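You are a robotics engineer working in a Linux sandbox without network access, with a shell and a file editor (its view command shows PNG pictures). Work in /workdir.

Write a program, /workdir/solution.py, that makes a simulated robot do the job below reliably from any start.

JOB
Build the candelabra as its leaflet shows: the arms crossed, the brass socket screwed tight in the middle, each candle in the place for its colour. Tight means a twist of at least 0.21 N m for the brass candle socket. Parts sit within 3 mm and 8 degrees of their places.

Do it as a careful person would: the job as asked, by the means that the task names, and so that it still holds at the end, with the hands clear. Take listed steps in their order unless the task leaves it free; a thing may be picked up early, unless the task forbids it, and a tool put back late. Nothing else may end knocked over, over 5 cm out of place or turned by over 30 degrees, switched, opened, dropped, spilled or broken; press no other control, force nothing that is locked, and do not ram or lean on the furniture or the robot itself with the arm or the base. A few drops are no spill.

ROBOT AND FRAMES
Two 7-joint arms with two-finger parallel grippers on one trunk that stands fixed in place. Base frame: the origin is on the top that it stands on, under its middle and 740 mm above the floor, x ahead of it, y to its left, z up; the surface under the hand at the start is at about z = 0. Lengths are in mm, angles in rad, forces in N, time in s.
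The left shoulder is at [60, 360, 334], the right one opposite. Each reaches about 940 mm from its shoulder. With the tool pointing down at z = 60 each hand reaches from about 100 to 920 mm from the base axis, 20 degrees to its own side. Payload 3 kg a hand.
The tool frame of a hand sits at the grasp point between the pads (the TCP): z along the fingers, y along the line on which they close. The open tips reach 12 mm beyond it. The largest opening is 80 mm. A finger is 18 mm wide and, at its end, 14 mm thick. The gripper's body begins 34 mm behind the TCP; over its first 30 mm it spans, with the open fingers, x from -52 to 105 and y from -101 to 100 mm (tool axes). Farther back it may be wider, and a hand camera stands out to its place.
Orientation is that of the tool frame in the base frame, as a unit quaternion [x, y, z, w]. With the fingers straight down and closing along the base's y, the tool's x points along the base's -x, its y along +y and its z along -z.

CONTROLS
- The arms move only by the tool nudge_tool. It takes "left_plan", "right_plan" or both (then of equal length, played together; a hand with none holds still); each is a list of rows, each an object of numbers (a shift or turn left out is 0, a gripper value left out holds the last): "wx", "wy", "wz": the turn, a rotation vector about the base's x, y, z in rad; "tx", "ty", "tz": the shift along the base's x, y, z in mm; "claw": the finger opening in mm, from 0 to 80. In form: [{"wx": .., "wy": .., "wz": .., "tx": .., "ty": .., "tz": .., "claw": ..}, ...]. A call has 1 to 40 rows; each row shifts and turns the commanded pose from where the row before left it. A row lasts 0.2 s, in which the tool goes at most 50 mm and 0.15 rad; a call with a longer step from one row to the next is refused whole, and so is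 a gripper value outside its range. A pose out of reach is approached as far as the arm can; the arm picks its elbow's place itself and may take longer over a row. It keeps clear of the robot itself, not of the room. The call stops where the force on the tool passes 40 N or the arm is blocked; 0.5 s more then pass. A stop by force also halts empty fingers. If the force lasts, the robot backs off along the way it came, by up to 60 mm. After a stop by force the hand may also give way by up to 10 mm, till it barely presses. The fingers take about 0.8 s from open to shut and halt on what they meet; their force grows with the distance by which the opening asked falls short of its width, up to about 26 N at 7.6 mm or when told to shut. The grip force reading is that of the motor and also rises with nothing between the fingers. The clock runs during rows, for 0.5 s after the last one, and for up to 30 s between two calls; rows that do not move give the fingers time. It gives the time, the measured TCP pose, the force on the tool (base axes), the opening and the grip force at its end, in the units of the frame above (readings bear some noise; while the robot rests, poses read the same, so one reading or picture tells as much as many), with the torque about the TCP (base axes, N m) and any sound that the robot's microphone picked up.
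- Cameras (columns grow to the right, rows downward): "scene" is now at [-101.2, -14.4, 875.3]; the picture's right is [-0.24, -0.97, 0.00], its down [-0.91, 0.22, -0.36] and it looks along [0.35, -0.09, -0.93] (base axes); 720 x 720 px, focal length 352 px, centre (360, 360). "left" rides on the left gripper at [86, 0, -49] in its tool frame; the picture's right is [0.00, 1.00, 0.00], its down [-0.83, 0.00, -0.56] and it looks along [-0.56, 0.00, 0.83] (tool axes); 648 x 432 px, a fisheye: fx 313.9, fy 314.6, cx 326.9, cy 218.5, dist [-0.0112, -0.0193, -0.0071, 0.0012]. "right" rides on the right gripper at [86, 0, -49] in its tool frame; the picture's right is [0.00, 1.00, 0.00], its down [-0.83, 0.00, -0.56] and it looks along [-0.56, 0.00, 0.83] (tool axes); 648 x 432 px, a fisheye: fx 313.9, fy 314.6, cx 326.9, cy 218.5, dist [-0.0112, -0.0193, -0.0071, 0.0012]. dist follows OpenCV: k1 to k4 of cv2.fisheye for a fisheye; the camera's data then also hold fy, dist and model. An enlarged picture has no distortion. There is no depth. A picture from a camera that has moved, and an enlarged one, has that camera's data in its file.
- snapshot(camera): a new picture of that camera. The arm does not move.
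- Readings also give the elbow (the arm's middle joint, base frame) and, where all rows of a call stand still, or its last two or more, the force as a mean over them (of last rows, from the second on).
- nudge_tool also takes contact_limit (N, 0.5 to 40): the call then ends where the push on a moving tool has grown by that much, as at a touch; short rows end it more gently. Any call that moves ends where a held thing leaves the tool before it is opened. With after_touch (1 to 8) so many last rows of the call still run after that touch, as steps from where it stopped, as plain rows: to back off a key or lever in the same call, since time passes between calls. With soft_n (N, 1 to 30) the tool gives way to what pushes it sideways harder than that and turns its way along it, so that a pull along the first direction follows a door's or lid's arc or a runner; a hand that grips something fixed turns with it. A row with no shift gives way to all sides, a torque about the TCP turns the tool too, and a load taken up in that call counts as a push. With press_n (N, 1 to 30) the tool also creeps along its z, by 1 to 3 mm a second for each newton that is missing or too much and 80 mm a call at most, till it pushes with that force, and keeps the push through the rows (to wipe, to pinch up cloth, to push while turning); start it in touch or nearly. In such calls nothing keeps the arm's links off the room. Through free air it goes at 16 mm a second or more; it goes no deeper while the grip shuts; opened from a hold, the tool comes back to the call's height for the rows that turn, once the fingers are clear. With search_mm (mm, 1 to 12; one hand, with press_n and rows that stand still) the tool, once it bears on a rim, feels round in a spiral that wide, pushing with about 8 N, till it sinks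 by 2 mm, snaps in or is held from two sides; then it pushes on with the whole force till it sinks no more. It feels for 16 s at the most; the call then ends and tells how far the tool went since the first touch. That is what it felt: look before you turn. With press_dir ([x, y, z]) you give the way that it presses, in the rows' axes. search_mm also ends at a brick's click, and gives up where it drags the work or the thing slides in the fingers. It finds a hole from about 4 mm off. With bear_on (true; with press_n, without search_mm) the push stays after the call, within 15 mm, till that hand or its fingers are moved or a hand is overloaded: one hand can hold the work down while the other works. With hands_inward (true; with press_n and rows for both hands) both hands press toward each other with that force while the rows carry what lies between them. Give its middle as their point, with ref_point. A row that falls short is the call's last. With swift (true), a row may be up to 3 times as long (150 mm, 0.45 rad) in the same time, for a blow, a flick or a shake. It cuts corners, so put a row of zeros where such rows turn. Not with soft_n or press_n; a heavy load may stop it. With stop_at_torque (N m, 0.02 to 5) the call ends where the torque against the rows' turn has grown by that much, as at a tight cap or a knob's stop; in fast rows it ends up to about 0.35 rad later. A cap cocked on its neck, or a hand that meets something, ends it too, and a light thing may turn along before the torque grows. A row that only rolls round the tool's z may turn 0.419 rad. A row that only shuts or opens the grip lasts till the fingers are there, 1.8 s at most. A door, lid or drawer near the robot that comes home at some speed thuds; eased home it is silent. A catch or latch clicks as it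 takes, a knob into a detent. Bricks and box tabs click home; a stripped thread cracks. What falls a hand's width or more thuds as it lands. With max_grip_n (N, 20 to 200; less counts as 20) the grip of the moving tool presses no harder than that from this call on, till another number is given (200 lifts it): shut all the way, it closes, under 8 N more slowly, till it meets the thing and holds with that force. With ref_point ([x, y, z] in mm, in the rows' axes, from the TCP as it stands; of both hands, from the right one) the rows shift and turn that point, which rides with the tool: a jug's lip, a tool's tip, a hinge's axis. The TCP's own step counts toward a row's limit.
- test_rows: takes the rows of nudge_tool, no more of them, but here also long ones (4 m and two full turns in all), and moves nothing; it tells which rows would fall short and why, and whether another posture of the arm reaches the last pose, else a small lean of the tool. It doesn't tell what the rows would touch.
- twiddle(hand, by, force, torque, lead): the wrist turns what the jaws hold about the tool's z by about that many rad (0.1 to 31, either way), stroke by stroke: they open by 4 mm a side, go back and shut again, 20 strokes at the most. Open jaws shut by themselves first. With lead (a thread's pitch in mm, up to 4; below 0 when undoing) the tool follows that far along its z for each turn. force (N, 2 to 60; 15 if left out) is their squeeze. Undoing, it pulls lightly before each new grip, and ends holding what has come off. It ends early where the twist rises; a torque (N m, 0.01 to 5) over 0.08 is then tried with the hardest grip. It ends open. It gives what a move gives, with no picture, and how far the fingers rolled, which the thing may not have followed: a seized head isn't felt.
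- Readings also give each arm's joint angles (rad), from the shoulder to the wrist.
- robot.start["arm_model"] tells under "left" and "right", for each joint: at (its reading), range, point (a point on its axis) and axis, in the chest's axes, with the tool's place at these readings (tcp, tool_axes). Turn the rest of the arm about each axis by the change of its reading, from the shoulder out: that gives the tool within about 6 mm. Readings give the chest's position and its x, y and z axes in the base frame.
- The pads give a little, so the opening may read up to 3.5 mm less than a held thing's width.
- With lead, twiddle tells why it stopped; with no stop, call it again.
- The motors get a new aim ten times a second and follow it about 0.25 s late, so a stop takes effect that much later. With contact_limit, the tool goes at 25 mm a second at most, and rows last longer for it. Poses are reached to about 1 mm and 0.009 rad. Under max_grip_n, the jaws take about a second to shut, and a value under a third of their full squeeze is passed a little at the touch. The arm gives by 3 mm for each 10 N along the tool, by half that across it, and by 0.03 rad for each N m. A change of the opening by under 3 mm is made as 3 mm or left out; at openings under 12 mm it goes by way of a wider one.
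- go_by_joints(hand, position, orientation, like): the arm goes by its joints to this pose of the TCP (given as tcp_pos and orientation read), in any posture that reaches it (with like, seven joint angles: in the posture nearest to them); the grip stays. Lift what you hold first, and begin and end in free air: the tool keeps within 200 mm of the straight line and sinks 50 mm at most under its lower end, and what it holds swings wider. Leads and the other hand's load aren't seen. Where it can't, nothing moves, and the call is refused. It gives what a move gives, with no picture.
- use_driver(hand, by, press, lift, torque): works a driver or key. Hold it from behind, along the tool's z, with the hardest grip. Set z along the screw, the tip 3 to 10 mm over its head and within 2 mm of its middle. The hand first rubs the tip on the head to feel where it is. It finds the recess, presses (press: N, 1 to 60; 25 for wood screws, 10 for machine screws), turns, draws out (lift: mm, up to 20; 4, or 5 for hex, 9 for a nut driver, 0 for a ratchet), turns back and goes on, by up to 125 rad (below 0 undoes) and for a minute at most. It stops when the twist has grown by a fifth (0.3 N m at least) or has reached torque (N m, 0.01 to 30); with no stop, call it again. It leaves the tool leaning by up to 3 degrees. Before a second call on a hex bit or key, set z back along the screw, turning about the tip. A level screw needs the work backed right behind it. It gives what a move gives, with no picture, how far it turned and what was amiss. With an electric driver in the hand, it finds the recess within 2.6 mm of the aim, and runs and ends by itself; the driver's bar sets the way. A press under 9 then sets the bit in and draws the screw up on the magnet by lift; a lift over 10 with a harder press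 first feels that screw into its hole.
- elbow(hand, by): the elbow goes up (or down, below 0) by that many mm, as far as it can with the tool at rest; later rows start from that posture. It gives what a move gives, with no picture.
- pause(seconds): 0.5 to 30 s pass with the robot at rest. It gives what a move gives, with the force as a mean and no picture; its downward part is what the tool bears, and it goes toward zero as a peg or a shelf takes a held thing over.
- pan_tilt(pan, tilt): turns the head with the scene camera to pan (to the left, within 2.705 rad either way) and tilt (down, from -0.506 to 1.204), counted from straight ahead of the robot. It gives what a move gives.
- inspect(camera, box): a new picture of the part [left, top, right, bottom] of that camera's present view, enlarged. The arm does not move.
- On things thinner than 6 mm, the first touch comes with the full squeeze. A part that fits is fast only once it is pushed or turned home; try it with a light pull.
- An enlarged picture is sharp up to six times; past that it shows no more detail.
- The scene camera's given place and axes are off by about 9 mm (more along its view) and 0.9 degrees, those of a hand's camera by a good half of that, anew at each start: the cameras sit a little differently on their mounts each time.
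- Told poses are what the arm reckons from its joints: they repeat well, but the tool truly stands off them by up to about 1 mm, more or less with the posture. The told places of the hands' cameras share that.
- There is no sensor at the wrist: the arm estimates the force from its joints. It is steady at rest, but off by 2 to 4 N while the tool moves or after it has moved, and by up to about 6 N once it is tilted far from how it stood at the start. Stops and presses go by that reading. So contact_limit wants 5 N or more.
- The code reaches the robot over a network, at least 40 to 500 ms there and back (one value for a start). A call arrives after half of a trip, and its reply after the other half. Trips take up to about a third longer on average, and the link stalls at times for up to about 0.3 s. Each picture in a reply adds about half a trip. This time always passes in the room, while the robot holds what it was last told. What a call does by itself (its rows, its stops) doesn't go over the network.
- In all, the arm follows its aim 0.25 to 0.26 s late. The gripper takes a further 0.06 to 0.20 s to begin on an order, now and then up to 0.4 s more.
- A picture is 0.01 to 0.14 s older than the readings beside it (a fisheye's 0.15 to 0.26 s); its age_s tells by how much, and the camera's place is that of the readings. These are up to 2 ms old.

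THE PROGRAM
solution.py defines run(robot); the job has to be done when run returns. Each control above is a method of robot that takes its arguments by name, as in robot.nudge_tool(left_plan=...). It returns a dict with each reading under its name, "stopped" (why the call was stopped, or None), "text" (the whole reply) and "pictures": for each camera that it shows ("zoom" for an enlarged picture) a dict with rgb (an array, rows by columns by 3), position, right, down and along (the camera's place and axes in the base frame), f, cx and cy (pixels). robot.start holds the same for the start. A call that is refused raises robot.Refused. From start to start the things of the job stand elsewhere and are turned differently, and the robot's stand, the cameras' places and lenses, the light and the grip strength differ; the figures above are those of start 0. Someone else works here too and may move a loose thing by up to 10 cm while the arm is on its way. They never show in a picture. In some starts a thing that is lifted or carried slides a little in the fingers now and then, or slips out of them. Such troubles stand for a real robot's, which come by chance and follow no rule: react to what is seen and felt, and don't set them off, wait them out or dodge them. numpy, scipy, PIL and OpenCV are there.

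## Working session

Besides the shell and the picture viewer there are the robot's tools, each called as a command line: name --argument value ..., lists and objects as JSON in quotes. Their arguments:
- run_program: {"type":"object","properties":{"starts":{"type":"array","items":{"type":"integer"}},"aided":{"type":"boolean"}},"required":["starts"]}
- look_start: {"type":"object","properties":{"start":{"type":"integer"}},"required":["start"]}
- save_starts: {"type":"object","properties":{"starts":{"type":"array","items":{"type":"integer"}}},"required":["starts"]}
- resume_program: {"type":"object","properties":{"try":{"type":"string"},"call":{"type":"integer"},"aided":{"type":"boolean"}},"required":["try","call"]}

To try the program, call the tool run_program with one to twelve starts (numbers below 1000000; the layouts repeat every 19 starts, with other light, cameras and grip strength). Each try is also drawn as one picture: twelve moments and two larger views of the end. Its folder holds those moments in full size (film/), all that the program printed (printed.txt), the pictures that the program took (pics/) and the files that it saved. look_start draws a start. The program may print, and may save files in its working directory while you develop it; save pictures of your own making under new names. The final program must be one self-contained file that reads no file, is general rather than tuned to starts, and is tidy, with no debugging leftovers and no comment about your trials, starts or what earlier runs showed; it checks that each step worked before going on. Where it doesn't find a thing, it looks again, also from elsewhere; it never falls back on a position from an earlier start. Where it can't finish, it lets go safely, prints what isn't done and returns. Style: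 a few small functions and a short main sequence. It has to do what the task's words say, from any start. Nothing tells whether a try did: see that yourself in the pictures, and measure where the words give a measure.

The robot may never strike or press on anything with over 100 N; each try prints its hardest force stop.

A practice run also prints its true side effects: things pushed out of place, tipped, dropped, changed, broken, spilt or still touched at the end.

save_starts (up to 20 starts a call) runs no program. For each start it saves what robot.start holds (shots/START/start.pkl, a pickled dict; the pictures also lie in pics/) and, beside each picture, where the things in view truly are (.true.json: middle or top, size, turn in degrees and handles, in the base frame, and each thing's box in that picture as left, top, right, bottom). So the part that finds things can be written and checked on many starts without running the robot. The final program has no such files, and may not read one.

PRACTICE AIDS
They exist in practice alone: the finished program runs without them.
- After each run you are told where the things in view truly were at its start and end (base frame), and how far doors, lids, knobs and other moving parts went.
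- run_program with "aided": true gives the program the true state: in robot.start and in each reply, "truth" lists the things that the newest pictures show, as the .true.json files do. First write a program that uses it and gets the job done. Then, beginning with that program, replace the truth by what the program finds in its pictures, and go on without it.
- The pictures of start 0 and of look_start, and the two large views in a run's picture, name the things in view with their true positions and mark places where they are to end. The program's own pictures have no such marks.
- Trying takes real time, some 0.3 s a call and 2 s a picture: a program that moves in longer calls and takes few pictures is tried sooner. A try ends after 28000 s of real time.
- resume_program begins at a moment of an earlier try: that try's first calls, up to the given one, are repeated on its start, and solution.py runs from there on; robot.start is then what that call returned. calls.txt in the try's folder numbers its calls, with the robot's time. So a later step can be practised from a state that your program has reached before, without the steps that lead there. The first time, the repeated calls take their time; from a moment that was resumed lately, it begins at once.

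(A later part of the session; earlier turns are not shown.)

run_program --starts '[41,42,44,35]'

```text
start 41: the program ran to its end; ended at 1644 s after 1026 calls; force stops 0; side effects: none; picture: runs/032_start41/film.png
truly, at the start (base frame, mm): candelabra foot middle [220.0, 60.0, 67.0], turned 41.0 degrees; long wooden bead middle [568.0, 483.0, 17.0], turned -45.0 degrees; long candle arm middle [167.0, 333.0, 13.0], turned -100.0 degrees; round wooden bead middle [623.0, 391.0, 13.0], turned 2.0 degrees; short candle arm middle [288.0, 239.0, 13.0], turned 57.0 degrees; brass collar middle [374.0, 447.0, 6.0], turned 157.0 degrees; drip pan middle [336.0, -378.0, 5.0], turned 172.0 degrees; drip pan middle [348.0, -37.0, 5.0], turned 154.0 degrees; silver candle socket middle [423.0, 8.0, 20.0], turned -30.0 degrees; drip pan middle [518.0, 63.0, 5.0], turned -38.0 degrees; silver candle socket middle [363.0, -218.0, 20.0], turned 36.0 degrees; drip pan middle [147.0, -100.0, 5.0], turned 179.0 degrees; silver candle socket middle [213.0, -297.0, 20.0], turned 75.0 degrees; drip pan middle [109.0, -233.0, 5.0], turned -85.0 degrees; silver candle socket middle [460.0, -253.0, 20.0], turned -161.0 degrees; red dinner candle middle [459.0, 307.0, 50.0], turned -88.0 degrees
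truly, at the end (base frame, mm): candelabra foot middle [221.0, 61.0, 67.0], turned 40.0 degrees; long wooden bead middle [221.0, 61.0, 47.0], turned -125.0 degrees; long candle arm middle [221.0, 62.0, 76.0], turned -52.0 degrees; round wooden bead middle [221.0, 61.0, 86.0], turned -80.0 degrees; short candle arm middle [221.0, 61.0, 111.0], turned 41.0 degrees; brass collar middle [221.0, 61.0, 114.0], turned -120.0 degrees; drip pan middle [273.0, 105.0, 112.0], turned 18.0 degrees; drip pan middle [158.0, 140.0, 77.0], turned 69.0 degrees; silver candle socket middle [159.0, 140.0, 96.0], turned 10.0 degrees; drip pan middle [220.0, 61.0, 124.0], turned -46.0 degrees; silver candle socket middle [169.0, 17.0, 131.0], turned -13.0 degrees; drip pan middle [169.0, 17.0, 112.0], turned -110.0 degrees; silver candle socket middle [272.0, 105.0, 131.0], turned 106.0 degrees; drip pan middle [283.0, -17.0, 77.0], turned -168.0 degrees; silver candle socket middle [283.0, -17.0, 96.0], turned -79.0 degrees; red dinner candle middle [220.0, 62.0, 186.0], turned 99.0 degrees
sim 1643 setbacks 2

start 42: the program ran to its end; ended at 1517 s after 1061 calls; force stops 0; side effects: none; picture: runs/032_start42/film.png
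truly, at the start (base frame, mm): candelabra foot middle [546.0, -77.0, 67.0], turned 93.0 degrees; long wooden bead middle [566.0, 175.0, 17.0], turned -135.0 degrees; long candle arm middle [173.0, 4.0, 13.0], turned -83.0 degrees; round wooden bead middle [200.0, -154.0, 13.0], turned -93.0 degrees; short candle arm middle [320.0, 298.0, 13.0], turned 99.0 degrees; brass collar middle [393.0, 304.0, 6.0], turned 145.0 degrees; drip pan middle [263.0, -22.0, 5.0], turned 30.0 degrees; drip pan middle [281.0, -383.0, 5.0], turned 166.0 degrees; silver candle socket middle [279.0, -118.0, 20.0], turned -169.0 degrees; drip pan middle [204.0, -549.0, 5.0], turned 16.0 degrees; silver candle socket middle [324.0, -308.0, 20.0], turned -177.0 degrees; drip pan middle [408.0, -172.0, 5.0], turned 102.0 degrees; silver candle socket middle [438.0, -377.0, 20.0], turned 24.0 degrees; drip pan middle [396.0, -444.0, 5.0], turned 119.0 degrees; silver candle socket middle [294.0, -517.0, 20.0], turned 74.0 degrees; red dinner candle middle [411.0, 82.0, 50.0], turned -108.0 degrees
truly, at the end (base frame, mm): candelabra foot middle [470.0, 400.0, 67.0], turned 150.0 degrees; long wooden bead middle [470.0, 400.0, 47.0], turned -136.0 degrees; long candle arm middle [471.0, 400.0, 76.0], turned -29.0 degrees; round wooden bead middle [470.0, 399.0, 86.0], turned -4.0 degrees; short candle arm middle [470.0, 400.0, 111.0], turned -120.0 degrees; brass collar middle [470.0, 400.0, 114.0], turned -114.0 degrees; drip pan middle [383.0, 448.0, 77.0], turned 45.0 degrees; drip pan middle [437.0, 341.0, 112.0], turned -175.0 degrees; silver candle socket middle [383.0, 449.0, 96.0], turned -107.0 degrees; drip pan middle [558.0, 351.0, 77.0], turned -13.0 degrees; silver candle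 socket middle [558.0, 351.0, 96.0], turned -87.0 degrees; drip pan middle [470.0, 400.0, 124.0], turned -169.0 degrees; silver candle socket middle [504.0, 459.0, 131.0], turned 143.0 degrees; drip pan middle [504.0, 459.0, 112.0], turned -135.0 degrees; silver candle socket middle [437.0, 341.0, 131.0], turned -149.0 degrees; red dinner candle middle [470.0, 400.0, 186.0], turned -120.0 degrees
sim 1517 setbacks 3

start 44: the program ran to its end; ended at 1759 s after 1264 calls; force stops 0; side effects: none; picture: runs/032_start44/film.png
truly, at the start (base frame, mm): candelabra foot middle [269.0, -85.0, 67.0], turned 73.0 degrees; long wooden bead middle [242.0, 87.0, 17.0], turned -32.0 degrees; long candle arm middle [190.0, 231.0, 13.0], turned -175.0 degrees; round wooden bead middle [610.0, 111.0, 13.0], turned 123.0 degrees; short candle arm middle [540.0, -131.0, 13.0], turned 35.0 degrees; brass collar middle [464.0, 332.0, 6.0], turned 45.0 degrees; drip pan middle [339.0, -196.0, 5.0], turned 179.0 degrees; drip pan middle [263.0, -366.0, 5.0], turned -129.0 degrees; silver candle socket middle [392.0, -56.0, 20.0], turned 21.0 degrees; drip pan middle [174.0, -251.0, 5.0], turned -174.0 degrees; silver candle socket middle [410.0, -411.0, 20.0], turned -6.0 degrees; drip pan middle [339.0, -491.0, 5.0], turned 20.0 degrees; silver candle socket middle [440.0, -474.0, 20.0], turned 134.0 degrees; drip pan middle [309.0, -270.0, 5.0], turned 35.0 degrees; silver candle socket middle [332.0, -636.0, 20.0], turned 59.0 degrees; red dinner candle middle [450.0, 150.0, 50.0], turned -90.0 degrees
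truly, at the end (base frame, mm): candelabra foot middle [265.0, -80.0, 67.0], turned 46.0 degrees; long wooden bead middle [265.0, -80.0, 47.0], turned -170.0 degrees; long candle arm middle [264.0, -80.0, 76.0], turned -135.0 degrees; round wooden bead middle [264.0, -80.0, 86.0], turned -13.0 degrees; short candle arm middle [265.0, -80.0, 111.0], turned -44.0 degrees; brass collar middle [265.0, -80.0, 114.0], turned -69.0 degrees; drip pan middle [216.0, -33.0, 112.0], turned -149.0 degrees; drip pan middle [314.0, -127.0, 112.0], turned -8.0 degrees; silver candle socket middle [193.0, -151.0, 96.0], turned -78.0 degrees; drip pan middle [264.0, -79.0, 124.0], turned -135.0 degrees; silver candle socket middle [314.0, -127.0, 131.0], turned 94.0 degrees; drip pan middle [193.0, -150.0, 77.0], turned -2.0 degrees; silver candle socket middle [335.0, -9.0, 96.0], turned 147.0 degrees; drip pan middle [335.0, -10.0, 77.0], turned 5.0 degrees; silver candle socket middle [216.0, -33.0, 131.0], turned 96.0 degrees; red dinner candle middle [264.0, -79.0, 186.0], turned -78.0 degrees
sim 1759 setbacks 7

start 35: the program ran to its end; ended at 2663 s after 1951 calls; force stops 0; side effects: none; picture: runs/032_start35/film.png
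truly, at the start (base frame, mm): candelabra foot middle [231.0, 9.0, 67.0], turned 124.0 degrees; long wooden bead middle [285.0, 154.0, 17.0], turned -66.0 degrees; long candle arm middle [485.0, 61.0, 13.0], turned -158.0 degrees; round wooden bead middle [233.0, 153.0, 13.0], turned -8.0 degrees; short candle arm middle [358.0, 308.0, 13.0], turned -92.0 degrees; brass collar middle [210.0, 306.0, 6.0], turned -156.0 degrees; drip pan middle [308.0, -166.0, 5.0], turned -35.0 degrees; drip pan middle [168.0, -206.0, 5.0], turned -52.0 degrees; silver candle socket middle [542.0, -48.0, 20.0], turned 89.0 degrees; drip pan middle [336.0, -502.0, 5.0], turned -37.0 degrees; silver candle socket middle [397.0, -253.0, 20.0], turned 41.0 degrees; drip pan middle [409.0, -67.0, 5.0], turned -18.0 degrees; silver candle socket middle [413.0, -317.0, 20.0], turned -122.0 degrees; drip pan middle [224.0, -409.0, 5.0], turned 51.0 degrees; silver candle socket middle [464.0, -409.0, 20.0], turned 6.0 degrees; red dinner candle middle [450.0, 250.0, 50.0], turned -90.0 degrees
truly, at the end (base frame, mm): candelabra foot middle [231.0, 9.0, 67.0], turned 124.0 degrees; long wooden bead middle [231.0, 9.0, 47.0], turned -14.0 degrees; long candle arm middle [232.0, 9.0, 76.0], turned -57.0 degrees; round wooden bead middle [232.0, 9.0, 86.0], turned -67.0 degrees; short candle arm middle [231.0, 9.0, 111.0], turned 32.0 degrees; drip pan middle [286.0, -76.0, 77.0], turned -48.0 degrees; drip pan middle [173.0, -28.0, 112.0], turned -74.0 degrees; silver candle socket middle [289.0, 45.0, 131.0], turned -136.0 degrees; drip pan middle [231.0, 9.0, 124.0], turned 22.0 degrees; silver candle socket middle [286.0, -76.0, 96.0], turned -77.0 degrees; drip pan middle [178.0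, 93.0, 77.0], turned 89.0 degrees; silver candle socket middle [174.0, -27.0, 131.0], turned -60.0 degrees; drip pan middle [289.0, 45.0, 112.0], turned -22.0 degrees; silver candle socket middle [178.0, 93.0, 96.0], turned -65.0 degrees; red dinner candle middle [231.0, 9.0, 186.0], turned 144.0 degrees; cream dinner candle middle [434.0, 246.0, 72.0], turned -115.0 degrees
Not done (gave up): cream candle, orange candle, orange candle
sim 2663 setbacks 21
```

```bash
cd /workdir/dev; ./ev 032 41 42 44 35 | cut -c1-220 | tail -120
```

```text
== 41
289 INJECT put silver socket [296 -5 21] lies
296 ! the left arm did not get through
754 aside silver socket [296 -5 21] lean 1.571
758 SLIDE left silver socket at [296 -5] -> [296 -75 21]
796 aside silver socket [296 -73 13] lean 1.571
894 ! the cream candle slipped out of the fingers
== 42
160 ! the foot slipped out of the fingers
169 aside foot [546 -79 0 ]
191 aside brass collar [392 304 0 ]
212 aside brass socket [549 68 15 ] lean 1.571
231 aside brass socket [558 41 15 ] lean 1.571
277 INJECT put brass collar [348 10 0 ] stands
382 aside brass collar [348 10 0 ]
387 SLIDE right brass collar at [348 10] -> [278 80 0 ]
581 aside drip pan [202 -550 -0 ]
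619 ! the drip pan slipped out of the fingers
677 aside drip pan [279 -383 0 ]
721 aside drip pan [394 -444 0 ]
820 aside silver socket [292 -518 0 ]
865 aside silver socket [436 -377 0 ]
996 ! the orange candle slipped out of the fingers
== 44
136 ! the drip pan slipped out of the fingers
165 aside drip pan [339 -489 0 ]
183 aside drip pan [176 -251 0 ]
205 aside brass socket [533 -19 15 ] lean 1.571
224 aside brass socket [532 349 15 ] lean 1.571
264 INJECT put silver socket [238 -164 0 ] stands
283 INJECT put long bead [486 244 0 ] stands
283 aside long bead [486 244 0 ]
291 SLIDE left long bead at [486 244] -> [486 384 0 ]
295 ! the long bead is not where it was
395 LUMP [(227, 486, 243, 27), (102, -36, -139, 71)]
395 aside stray part [486 243 -2 ]
401 SLIDE left stray part at [486 243 ] -> [486 383 -2 ]
411 ! could not find: long bead
545 ! the brass collar slipped out of the fingers
895 aside silver socket [238 -164 0 ]
895 SWIVEL silver socket
944 ! could not tell how the arms are turned
953 aside silver socket [238 -164 0 ]
959 SLIDE right silver socket at [238 -164] -> [308 -234 0 ]
1020 ! the red candle slipped out of the fingers
1111 ! the cream candle slipped out of the fingers
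== 35
139 INJECT lift short arm [357 309 49]
154 aside brass collar [209 304 0 ]
181 aside drip pan [334 -502 -0 ]
200 aside brass socket [505 216 15 ] lean 1.571
218 ! the left arm did not get through
222 aside brass socket [505 216 14] lean 1.571
332 DROP short arm [311 181 188]
421 DROP drip pan [337 -6 144 ]
471 ! the brass socket slipped out of the fingers
498 ! the brass socket slipped out of the fingers
687 DROP drip pan [412 65 268]
743 INJECT lift drip pan [308 -167 47]
868 DROP silver socket [196 97 206]
895 aside silver socket [233 94 0 ]
901 SLIDE right silver socket at [233 94 ] -> [233 164 0 ]
1029 DROP silver socket [266 113 181]
1096 DROP red candle [350 168 278]
1159 aside red candle [366 192 10 ] lean 1.571
1164 SLIDE right red candle at [366 192] -> [296 262 10 ]
1193 aside red candle [297 261 10 ] lean 1.571
1218 aside red candle [268 216 10 ] lean 1.571
1286 DROP cream candle [413 181 267]
1383 LUMP [(116, -36, 137, 67), (95, 440, 194, 99)]
1383 aside stray part [440 194 53 ]
1400 ! could not find: cream candle
1452 DROP cream candle [427 217 253]
1484 ! the cream candle is not where it was
1536 ! the right arm did not get through
1581 ! the cream candle is not where it was
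1674 LUMP [(109, -36, 136, 66), (78, 433, 244, 104)]
1674 ! could not find: cream candle
1766 LUMP [(104, -36, -135, 67), (69, 437, 244, 103)]
1766 ! could not find: cream candle
1856 LUMP []
1856 ! could not find: cream candle
1949 LUMP [(75, 433, 245, 104)]
1949 ! could not find: cream candle
1949 PRINT Not done (gave up): cream candle, orange candle, orange can
```

```bash
cd /workdir/dev; ./w 032_start35 1440 1680 170 | grep -v -E "test_rows|inspect|pause" | head -90; ls ../runs/032_start35/pics | tail -5; cat mont.py; cat findpic.py
```

```text
1440 TAKE left cream candle cost 1.2 at [450.04 341.87] -> [289.07 44.73 128.9]
1441 l claw=37.0 -> [173.8 -28.7 250.7] F [0.4 0.6 -1.6] gap 36.7 0.1 stops so far: 1
1442 go_by l [213.35 -28.66 280.55] -> [212.8 -28.9 280.8] F [0.5 -0.7 -1.6] gap 36.7 0.1 q [1.87 -0.39 -0.65 2.54 -0.29 0.97 -0.37] stops so far: 1
1443 go_by l [450.04 341.87 125.21] -> [449.9 342.0 125.5] F [1.2 -0.3 0.0] gap 36.7 0.0 q [0.08 -0.03 -0.04 2.76 -0. 0.41 1.35] stops so far: 1
1445 fit locate ORANGE [450.23 341.66 5.04] yaw 1.570 moved [0.19 -0.21 -0.16] seen 0.70
1446 l by=[0.19 -0.21 -28.16] -> [450.6 341.7 97.1] F [2.9 -0.6 -0.6] gap 36.7 0.0 stops so far: 1
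1447 l cl=10 by=[0. 0. -22.] -> [450.3 341.4 75.1] F [1.8 0.5 -0.1] gap 36.7 0.1 stops so far: 1
1448 l claw=0.0 -> [450.3 341.4 75.2] F [2.1 0.5 0.1] gap 19.7 37.6 stops so far: 1
1449 l by=[0. 0. 45.] -> [449.6 341.5 120.4] F [1.9 1.2 -0.7] gap 19.7 38.1 stops so far: 1
1450 go_by l [450.16 341.79 230.33] -> [449.7 341.7 230.5] F [0.7 0.1 -1.6] gap 19.7 38.8 q [-0.02 -0.32 0.07 2.71 0.03 0.76 1.33] stops so far: 1
1451 go_by l [440.13 266.05 244.35] -> [439.7 266.1 244.5] F [-0.1 1.7 -0.4] gap 19.7 38.4 q [0.18 -0.35 0.06 2.69 0.03 0.8 1.19] stops so far: 1
1452 l by=[-12.26 -47.62 9.07 0. 0. -0.21] claw=37.0 -> [427.2 217.9 253.9] F [1.7 1.3 -1.5] gap 36.7 0.1 heard: thud / stops so far: 1
1452 INJECT way cream candle [427.2 217.9 253.9]
1452 PRINT Setback: injected
1452 RECOVER 
1452 CHECKPOINT 1452 recover
1454 go_by l [209.76 53.13 369.34] -> [209.3 52.8 369.4] F [-0.8 0.5 -0.4] gap 36.7 0.0 q [0.95 -0.44 0.14 2.37 0.05 1.55 -0.06] stops so far: 1
1456 fit fit_foot peg [230.74 7.96 -0.52] yaw 2.116 lean 0.010 moved [-0.84 -0.44 -0.52] seen 0.43
1458 go_by l [230.74 7.96 281.9] -> [230.6 8.1 282.0] F [0.8 -0.5 0.2] gap 36.7 0.0 q [0.92 -0.42 0.2 2.63 0.1 0.93 0.73] stops so far: 1
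1460 fit orient_arm LONG_ARM [233.5 6.54 63.87] yaw 2.139 moved [2.76 -1.43 -0.03] seen 0.45
1461 fit orient_arm SHORT_ARM [229.34 7.96 98.95] yaw -2.583 moved [-1.4 -0. 0.05] seen 0.67
1461 FILL 17 cream candle
1462 go_by l [354.96 221.19 369.34] -> [355.2 221.4 369.5] F [-0.2 0.2 0.2] gap 36.7 0.0 q [0.46 -0.48 -0.02 2.42 -0.01 1.56 0.01] stops so far: 1
1465 fit fit_foot peg [467.56 243.47 -13.79] lean 0.013 moved [13.32 -4.33 -13.79] seen 0.09
1467 go_by l [285.81 477.09 369.34] -> [285.8 477.2 369.5] F [1.5 0.1 0.0] gap 36.7 0.0 q [-0.42 -0.73 -0.05 2.59 -0.02 1.63 0.03] stops so far: 1
1472 go_by l [156.98 174.13 369.34] -> [156.5 174.1 369.7] F [0.3 0.0 -0.7] gap 36.7 0.1 q [1.15 -0.89 -0.04 2.68 -0.03 1.71 0.04] stops so far: 1
1481 TAKE left cream candle cost 0.9 at [453.67 246.34] -> [288.4 44.01 128.9]
1482 go_by l [453.67 246.34 125.66] -> [454.6 246.0 128.9] F [0.2 -2.5 8.2] gap 36.7 0.6 q [0.81 0.01 -0.52 2.69 0.02 0.44 -1.3] stops so far: 1
1484 fit locate ORANGE [457.35 238.59 5.66] yaw 1.570 moved [3.68 -7.75 -0.] seen 0.15
1484 fit locate ORANGE [456.6 236.28 12.78] yaw 1.570 lean 0.006 moved [2.92 -10.06 0.13] seen 0.16
1484 PRINT Setback: the cream candle is not where it was
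1484 RECOVER 
1484 CHECKPOINT 1484 recover
1486 go_by l [180.98 8.92 369.34] -> [181.1 8.2 369.6] F [0.8 -0.2 0.7] gap 36.7 0.0 q [1.14 -0.47 -0.05 2.44 0.29 1.35 0.99] stops so far: 1
1488 fit fit_foot peg [230.6 7.88 -0.1] yaw 2.117 lean 0.021 moved [-0.14 -0.09 -0.1] seen 0.35
1490 go_by l [230.6 7.88 281.9] -> [230.3 7.3 282.1] F [0.6 0.7 0.6] gap 36.7 0.1 q [1.16 -0.41 -0.04 2.64 -0.02 0.92 0.81] stops so far: 1
1492 fit orient_arm LONG_ARM [233.52 6.55 63.88] yaw 2.140 moved [2.92 -1.32 -0.02] seen 0.49
1493 fit orient_arm SHORT_ARM [229.19 7.9 98.94] yaw -2.582 moved [-1.42 0.03 0.04] seen 0.64
1493 FILL 17 cream candle
1494 go_by l [360.68 169.48 369.34] -> [360.5 169.5 369.5] F [0.9 -0.7 0.9] gap 36.7 0.1 q [0.68 -0.55 -0.24 2.49 0.2 1.33 1.08] stops so far: 1
1497 go_by l [330.38 450.23 369.34] -> [329.7 450.0 369.1] F [2.8 0.6 0.1] gap 36.7 0.1 q [-0.25 -0.81 -0.23 2.67 0.16 1.41 1.14] stops so far: 1
1501 go_by l [130.23 129.5 369.34] -> [130.1 128.7 369.7] F [0.5 -0.1 -0.8] gap 36.7 0.1 q [1.18 -0.96 -0.12 2.75 0.21 1.5 1.09] stops so far: 1
1506 go_by l [466.99 324.71 456.7] -> [466.7 324.8 456.9] F [1.5 0.2 0.1] gap 36.7 0.0 q [0.12 -0.73 -0.06 2.55 0.11 0.91 0.55] stops so far: 1
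1507 go_by l [370.72 794.5 584.69] -> [369.6 794.3 584.2] F [0.8 0.7 -0.6] gap 36.7 0.1 q [-0.93 -0.5 -0.02 2.35 -0.02 0.3 0.01] stops so far: 1
1508 go_by r [398.46 -248.59 369.23] -> [397.9 -248.2 369.1] F [2.3 -1.6 -0.1] gap 36.7 0.1 q [0.29 -0.54 0.17 2.49 -0.24 1.34 -1.04] stops so far: 1
1511 go_by r [290.46 -528.28 369.23] -> [290.3 -528.9 369.5] F [2.2 -2.1 1.0] gap 36.7 0.0 q [-0.52 -0.78 0.07 2.66 -0.26 1.43 -1.03] stops so far: 1
1514 go_by r [208.18 -169.61 369.23] -> [208.6 -170.0 369.3] F [2.2 -1.7 0.0] gap 36.7 0.1 q [1.06 -0.96 0.08 2.75 -0.24 1.51 -1.05] stops so far: 1
1517 go_by r [467.22 -336.18 455.8] -> [467.8 -336.3 455.7] F [0.5 -1.2 1.9] gap 36.7 0.0 q [0.06 -0.72 0.03 2.55 -0.13 0.91 -0.52] stops so far: 1
1518 go_by r [370.72 -794.5 584.69] -> [370.4 -794.7 584.5] F [4.0 -0.4 -0.1] gap 36.7 0.1 q [-0.93 -0.5 -0.02 2.35 -0.02 0.3 0.01] stops so far: 1
1519 go_by l [507.38 476.58 440.22] -> [507.2 476.8 439.9] F [1.8 1.6 -1.1] gap 36.7 0.1 q [-0.22 -0.49 -0.03 2.38 -0.01 0.93 0.01] stops so far: 1
1520 go_by l [354.96 221.19 369.34] -> [354.5 221.3 370.1] F [-0.1 0.6 0.3] gap 36.7 0.1 q [0.46 -0.49 -0.01 2.42 -0.01 1.56 0.] stops so far: 1
1525 go_by l [285.81 477.09 369.34] -> [285.6 477.6 369.8] F [1.2 -0.7 -1.2] gap 36.7 0.1 q [-0.42 -0.73 -0.04 2.59 -0.02 1.63 0.03] stops so far: 1
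1529 go_by l [370.72 794.5 584.69] -> [370.7 795.5 584.8] F [0.6 2.0 -1.6] gap 36.7 0.0 q [-0.93 -0.5 -0.02 2.35 -0.02 0.3 0.01] stops so far: 1
1533 TAKE right cream candle cost 0.8 at [450.8 228.03] -> [288.22 43.99 128.9]
1534 go_by r [625.52 -374.87 464.21] -> [624.8 -374.7 463.9] F [0.3 -3.0 0.2] gap 36.7 0.2 q [-0.03 -0.25 0. 2.18 -0. 0.72 0.01] stops so far: 1
1535 go_by r [403.29 72.6 357.48] -> [402.3 72.7 356.8] F [1.8 -1.6 -0.5] gap 36.7 0.1 q [0.77 -0. 0.13 2. 0. 1.15 0.] stops so far: 1
1536 go_by r [450.8 228.03 120.0] -> [452.5 231.1 129.5] F [0.7 -2.2 16.0] gap 36.7 0.1 q [0.96 0.72 0.02 1.54 -0.01 0.87 0.2] stops so far: 1
1536 PRINT Setback: the right arm did not get through
1536 RECOVER 
1536 CHECKPOINT 1536 recover
1538 go_by r [182.02 6.14 369.23] -> [181.8 6.0 368.7] F [2.1 -1.4 -0.3] gap 36.7 0.0 q [1.03 -0.43 0.07 2.4 0.34 1.36 0.95] stops so far: 1
1540 fit fit_foot peg [230.68 9.07 -0.78] yaw 2.118 lean 0.013 moved [0.08 1.19 -0.78] seen 0.37
1542 go_by r [230.68 9.07 281.9] -> [230.7 8.5 281.9] F [1.1 -1.5 0.0] gap 36.7 0.0 q [1.06 -0.36 0.08 2.59 0.03 0.92 -0.83] stops so far: 1
1544 fit orient_arm LONG_ARM [229.26 10.86 63.92] yaw 2.158 moved [-1.43 1.8 0.02] seen 0.55
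1545 fit orient_arm SHORT_ARM [232.09 9.06 98.94] yaw -2.584 moved [1.4 -0.01 0.04] seen 0.55
1545 FILL 17 cream candle
1546 go_by r [361.63 -170.16 369.23] -> [361.5 -170.2 369.4] F [1.0 -2.3 0.3] gap 36.7 0.1 q [0.69 -0.55 -0.25 2.49 0.2 1.34 1.08] stops so far: 1
1549 go_by r [330.41 -451.39 369.23] -> [330.0 -451.4 368.9] F [0.6 -0.7 -0.5] gap 36.7 0.1 q [-0.25 -0.8 -0.23 2.66 0.16 1.41 1.14] stops so far: 1
1552 go_by r [131.39 -129.47 369.23] -> [131.2 -129.7 368.8] F [1.6 -0.5 -0.7] gap 36.7 0.0 q [1.21 -0.96 -0.15 2.75 0.2 1.5 1.12] stops so far: 1
1556 go_by r [466.88 -325.04 457.98] -> [467.3 -325.1 457.3] F [0.5 -0.4 1.1] gap 36.7 0.1 q [0.12 -0.73 -0.07 2.55 0.11 0.9 0.55] stops so far: 1
1557 go_by r [370.72 -794.5 584.69] -> [370.5 -794.0 584.7] F [3.4 -2.5 1.1] gap 36.7 0.0 q [-0.93 -0.5 -0.02 2.35 -0.02 0.3 0.01] stops so far: 1
1558 go_by l [398.46 249.75 369.34] -> [398.1 249.3 369.1] F [0.0 1.2 0.4] gap 36.7 0.1 q [0.19 -0.54 0.25 2.49 -0.2 1.34 -1.08] stops so far: 1
1563 go_by l [289.54 528.99 369.34] -> [289.4 529.6 368.9] F [0.9 1.0 0.5] gap 36.7 0.2 q [-0.64 -0.79 0.17 2.66 -0.2 1.42 -1.1] stops so far: 1
1566 go_by l [208.88 170.54 369.34] -> [209.0 171.1 369.0] F [0.8 1.3 -1.3] gap 36.7 0.0 q [0.95 -0.97 0.16 2.75 -0.19 1.5 -1.13] stops so far: 1
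1571 go_by l [467.37 339.21 458.0] -> [467.1 338.9 457.9] F [1.2 0.3 -1.0] gap 36.7 0.1 q [-0. -0.74 0.08 2.55 -0.09 0.9 -0.57] stops so far: 1
1572 go_by l [370.72 794.5 584.69] -> [370.6 794.7 584.6] F [0.2 1.2 -1.8] gap 36.7 0.0 q [-0.94 -0.5 -0.01 2.35 -0.01 0.3 0.01] stops so far: 1
1576 TAKE right cream candle cost 1.8 at [447.9 246.53] -> [288.39 45.04 128.9]
1577 go_by r [625.31 -375.12 463.95] -> [625.1 -376.2 463.5] F [1.5 -2.0 0.6] gap 36.7 0.0 q [-0.02 -0.25 -0.01 2.18 -0. 0.73 -0.] stops so far: 1
1578 go_by r [403.29 72.6 357.48] -> [402.8 72.1 357.5] F [1.2 -1.5 0.0] gap 36.7 0.1 q [0.77 -0. 0.13 2. 0. 1.15 -0.01] stops so far: 1
1579 go_by r [447.9 246.53 125.08] -> [447.3 246.0 125.1] F [0.2 -2.7 0.9] gap 36.7 0.0 q [0.96 0.77 0.05 1.47 -0.05 0.9 -3.16] stops so far: 1
1581 fit locate ORANGE [452. 254.27 5.07] yaw 1.569 moved [4.1 7.74 -0.01] seen 0.18
1581 fit locate ORANGE [451.81 254.07 6.58] yaw 1.569 lean 0.002 moved [3.91 7.54 -5.5] seen 0.17
1581 PRINT Setback: the cream candle is not where it was
1581 RECOVER 
1581 CHECKPOINT 1581 recover
1583 go_by r [210.24 -35.04 369.23] -> [210.6 -35.3 369.7] F [2.2 -1.1 0.2] gap 36.7 0.0 q [1. -0.39 0.12 2.33 0.03 1.54 -0.04] stops so far: 1
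1585 fit fit_foot peg [230.18 8.65 0.88] yaw 2.134 lean 0.011 moved [-0.5 -0.41 0.88] seen 0.35
1587 go_by r [230.18 8.65 281.9] -> [230.8 8.6 282.0] F [1.0 -2.0 0.2] gap 36.7 0.0 q [1.06 -0.37 0.07 2.6 0.04 0.92 -0.83] stops so far: 1
1589 fit orient_arm LONG_ARM [229.98 11.32 63.85] yaw 2.143 moved [-0.2 2.67 -0.05] seen 0.54
1590 fit orient_arm SHORT_ARM [228.95 6.93 98.93] yaw -2.584 moved [-1.24 -1.72 0.03] seen 0.63
985_zoom.png
991_left.json
991_left.png
992_zoom.json
992_zoom.png
import sys,pickle,cv2,numpy as np
def mont(ims,cols,size=None,out='/workdir/dev/a.png'):
    if size: ims=[cv2.resize(im,(size,int(size*im.shape[0]/im.shape[1])),interpolation=cv2.INTER_AREA) for im in ims]
    H=max(i.shape[0] for i in ims);W=max(i.shape[1] for i in ims)
    rows=(len(ims)+cols-1)//cols;m=np.zeros((rows*H,cols*W,3),np.uint8)
    for k,im in enumerate(ims): m[k//cols*H:k//cols*H+im.shape[0],k%cols*W:k%cols*W+im.shape[1]]=im
    cv2.imwrite(out,m[...,::-1])
if __name__=='__main__':
    L=pickle.load(open(sys.argv[1]+'/log.pkl','rb'))
    mont([l['pic']['rgb'] for l in L if l['tag'] in sys.argv[4:]],int(sys.argv[2]),int(sys.argv[3]))
import json,glob,sys,numpy as np,cv2
def pics(run):
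    F=sorted(glob.glob('/workdir/runs/%s/pics/*.png'%run),key=lambda f:int(f.split('/')[-1].split('_')[0]))
    return [(f,json.load(open(f[:-4]+'.json'))) for f in F]
def pic(f):
    p=json.load(open(f[:-4]+'.json'));p['rgb']=cv2.imread(f)[...,::-1].copy();return p
```

```bash
cd /workdir/dev; ./w 032_start44 893 960 170 | head -70
```

```text
893 r claw=39.5 -> [204.1 -62.9 140.9] F [0.8 -0.8 0.9] gap 39.1 0.1 
894 r by=[0. 0. 43.] -> [203.8 -63.3 183.5] F [0.4 0.6 -0.9] gap 39.1 0.1 
895 fit sighted SILVER_SOCKET [204.8 -62.12 110.74] yaw 2.814 lean 0.003 moved [0.08 0.42 -0.16] seen 0.76
895 FILL 14 silver socket
895 SET_ASIDE silver socket [238. -164.65 0.] yaw 2.094
895 SWIVEL silver socket
895 rehearse [269.1 -84.42 0.] yaw 0.470 0.39
895 rehearse [269.1 -84.42 0.] yaw -1.101 0.45
895 rehearse [269.1 -84.42 0.] yaw -1.363 0.58
896 go_by r [522.31 -292.62 380.13] -> [522.4 -293.1 380.4] F [1.5 0.5 0.7] gap 39.1 0.1 q [-0.34 -0.56 0.49 2.61 0.38 0.55 0.16] 
897 go_by r [370.72 -794.5 584.69] -> [369.9 -795.0 584.2] F [-1.2 1.2 0.8] gap 39.1 0.0 q [-0.95 -0.5 0. 2.35 0.01 0.3 -0.] 
902 l claw=46.0 -> [370.9 794.2 584.6] F [-0.1 0.2 -0.3] gap 46.4 0.2 
903 go_by l [607.61 310.74 379.81] -> [607.8 310.7 379.7] F [1.4 2.0 -1.0] gap 46.4 0.0 q [-0.07 -0.23 0.16 2.38 -0.02 0.51 -0.21] 
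904 go_by l [269.1 -84.42 201.9] -> [269.2 -84.0 202.2] F [-0.5 0.7 -1.1] gap 46.4 0.1 q [0.6 0.03 0.53 2.41 -0.03 0.71 -0.42] 
906 fit locate BRASS_SOCKET [269.22 -83.33 122.46] yaw 1.255 moved [0.11 1.08 -0.44] seen 0.77
907 l by=[0.11 1.08 -28.44] -> [269.9 -83.5 173.8] F [0.7 -0.6 0.4] gap 46.4 0.0 
908 l cl=10 by=[-0. 0. -22.] -> [269.9 -83.6 151.6] F [0.4 -0.2 0.7] gap 46.4 0.0 
909 l claw=0.0 -> [269.3 -83.6 151.5] F [-0.4 -0.3 0.8] gap 29.5 26.9 
910 l by=[0. 0. 2. 0. 0. -0.79] -> [269.7 -83.0 151.6] F [-1.3 -0.1 -6.6] gap 29.1 26.9 
911 l claw=42.0 -> [269.8 -83.1 151.7] F [0.3 -0.6 -1.1] gap 42.1 0.2 
912 l by=[0. -0. 48.44] -> [269.4 -83.0 202.1] F [-0.9 -0.9 -0.1] gap 42.1 0.0 
914 go_by l [247.74 -41.01 369.69] -> [248.4 -40.9 369.8] F [-1.2 0.0 -2.6] gap 42.1 0.0 q [0.6 -0.14 0.5 2.07 0.06 1.55 -0.06] 
916 fit fit_foot peg [269.24 -82.3 -0.31] yaw 0.470 lean 0.003 moved [0.14 2.12 -0.31] seen 0.35
918 go_by l [269.24 -82.3 206.46] -> [270.0 -82.0 207.0] F [0.4 0.6 0.3] gap 42.1 0.0 q [0.58 0.02 0.55 2.41 -0.01 0.72 0.81] 
920 fit orient_arm LONG_ARM [268.91 -82.16 63.91] yaw 0.427 moved [-0.33 0.14 0.01] seen 0.25
922 go_by l [269.24 -82.3 206.46] -> [269.6 -82.5 206.6] F [1.8 -0.6 -0.3] gap 42.1 0.1 q [0.56 0.02 0.56 2.41 -0.02 0.72 -0.79] 
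924 fit orient_arm LONG_ARM [268.76 -85.22 63.94] yaw 0.520 moved [-0.48 -2.93 0.04] seen 0.21
926 go_by l [269.24 -82.3 206.46] -> [269.4 -82.3 206.5] F [0.9 0.5 0.3] gap 42.1 0.1 q [0.57 0.02 0.56 2.41 -0.01 0.72 0.01] 
928 fit orient_arm LONG_ARM [268.4 -83.61 64.01] yaw 0.933 moved [-0.84 -1.32 0.11] seen 0.21
930 go_by l [269.24 -82.3 206.46] -> [269.5 -81.5 206.1] F [-0.5 0.3 -1.3] gap 42.1 0.1 q [0.59 0.02 0.54 2.41 -0.02 0.72 1.61] 
932 fit orient_arm LONG_ARM [272.49 -83.39 63.96] yaw 0.567 moved [3.25 -1.09 0.06] seen 0.28
933 fit orient_arm SHORT_ARM [269.43 -81.12 99.4] yaw 2.510 moved [0.19 1.18 0.5] seen 0.21
935 go_by l [269.24 -82.3 206.46] -> [270.4 -82.4 206.4] F [-0.3 -0.2 -0.6] gap 42.1 0.0 q [0.55 0.02 0.57 2.41 -0.02 0.72 -1.59] 
937 fit orient_arm LONG_ARM [269.33 -83.86 63.87] yaw 0.467 moved [0.09 -1.56 -0.03] seen 0.37
938 fit orient_arm SHORT_ARM [268.27 -84.94 99.41] yaw 2.640 moved [-0.97 -2.64 0.51] seen 0.18
940 go_by l [415.11 -81.82 314.67] -> [414.8 -81.8 314.2] F [1.2 -1.3 -1.5] gap 42.1 0.0 q [-0.01 0.12 0.94 2.02 -0.12 1.05 -1.75] 
941 go_by l [269.24 -82.3 206.46] -> [268.9 -82.3 206.1] F [-0.1 -0.3 0.5] gap 42.1 0.0 q [-0.4 0.55 1.54 2.37 -0.73 0.91 -3.57] 
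943 fit orient_arm LONG_ARM [269.34 -82.78 63.87] yaw 0.537 moved [0.1 -0.48 -0.03] seen 0.28
944 fit orient_arm SHORT_ARM [269.31 -82.57 99.21] yaw 2.528 moved [0.07 -0.28 0.31] seen 0.24
944 PRINT Setback: could not tell how the arms are turned
944 RECOVER 
944 CHECKPOINT 944 recover
946 go_by l [247.78 -38.94 369.69] -> [247.5 -38.7 369.7] F [-1.1 -0.6 -1.5] gap 42.1 0.2 q [-0.55 0.56 1.9 2.05 -0.4 1.65 0.41] 
948 fit fit_foot peg [269.6 -82.21 -0.17] yaw 0.557 lean 0.010 moved [0.36 0.08 -0.17] seen 0.36
950 go_by l [269.6 -82.21 206.46] -> [269.1 -81.9 206.5] F [0.7 0.6 -0.1] gap 42.1 0.1 q [-0.38 0.27 1.5 2.39 -0.38 0.77 1.08] 
952 fit orient_arm LONG_ARM [269.12 -82.25 63.89] yaw 0.583 moved [-0.49 -0.04 -0.01] seen 0.26
953 fit orient_arm SHORT_ARM [273.44 -83.74 99.16] yaw 2.230 moved [3.83 -1.53 0.26] seen 0.26
953 FILL 14 silver socket
953 SET_ASIDE silver socket [238. -164.65 0.] yaw 2.094
954 go_by l [606.65 322.29 298.0] -> [605.7 322.6 298.5] F [-0.3 0.0 0.1] gap 42.1 0.1 q [-0.69 -0.12 0.78 2.37 -0.17 0.54 0.53] 
955 go_by l [370.72 794.5 584.69] -> [371.8 794.4 584.9] F [-0.1 -1.6 -0.8] gap 42.1 0.0 q [-0.93 -0.5 -0.02 2.35 -0.03 0.3 0.02] 
959 SLIDE right silver socket cost 9.6 at [238. -164.65] -> [308. -234.65 0.]
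960 r claw=43.5 -> [370.7 -794.5 584.3] F [-0.5 1.5 0.9] gap 43.0 0.0 
```

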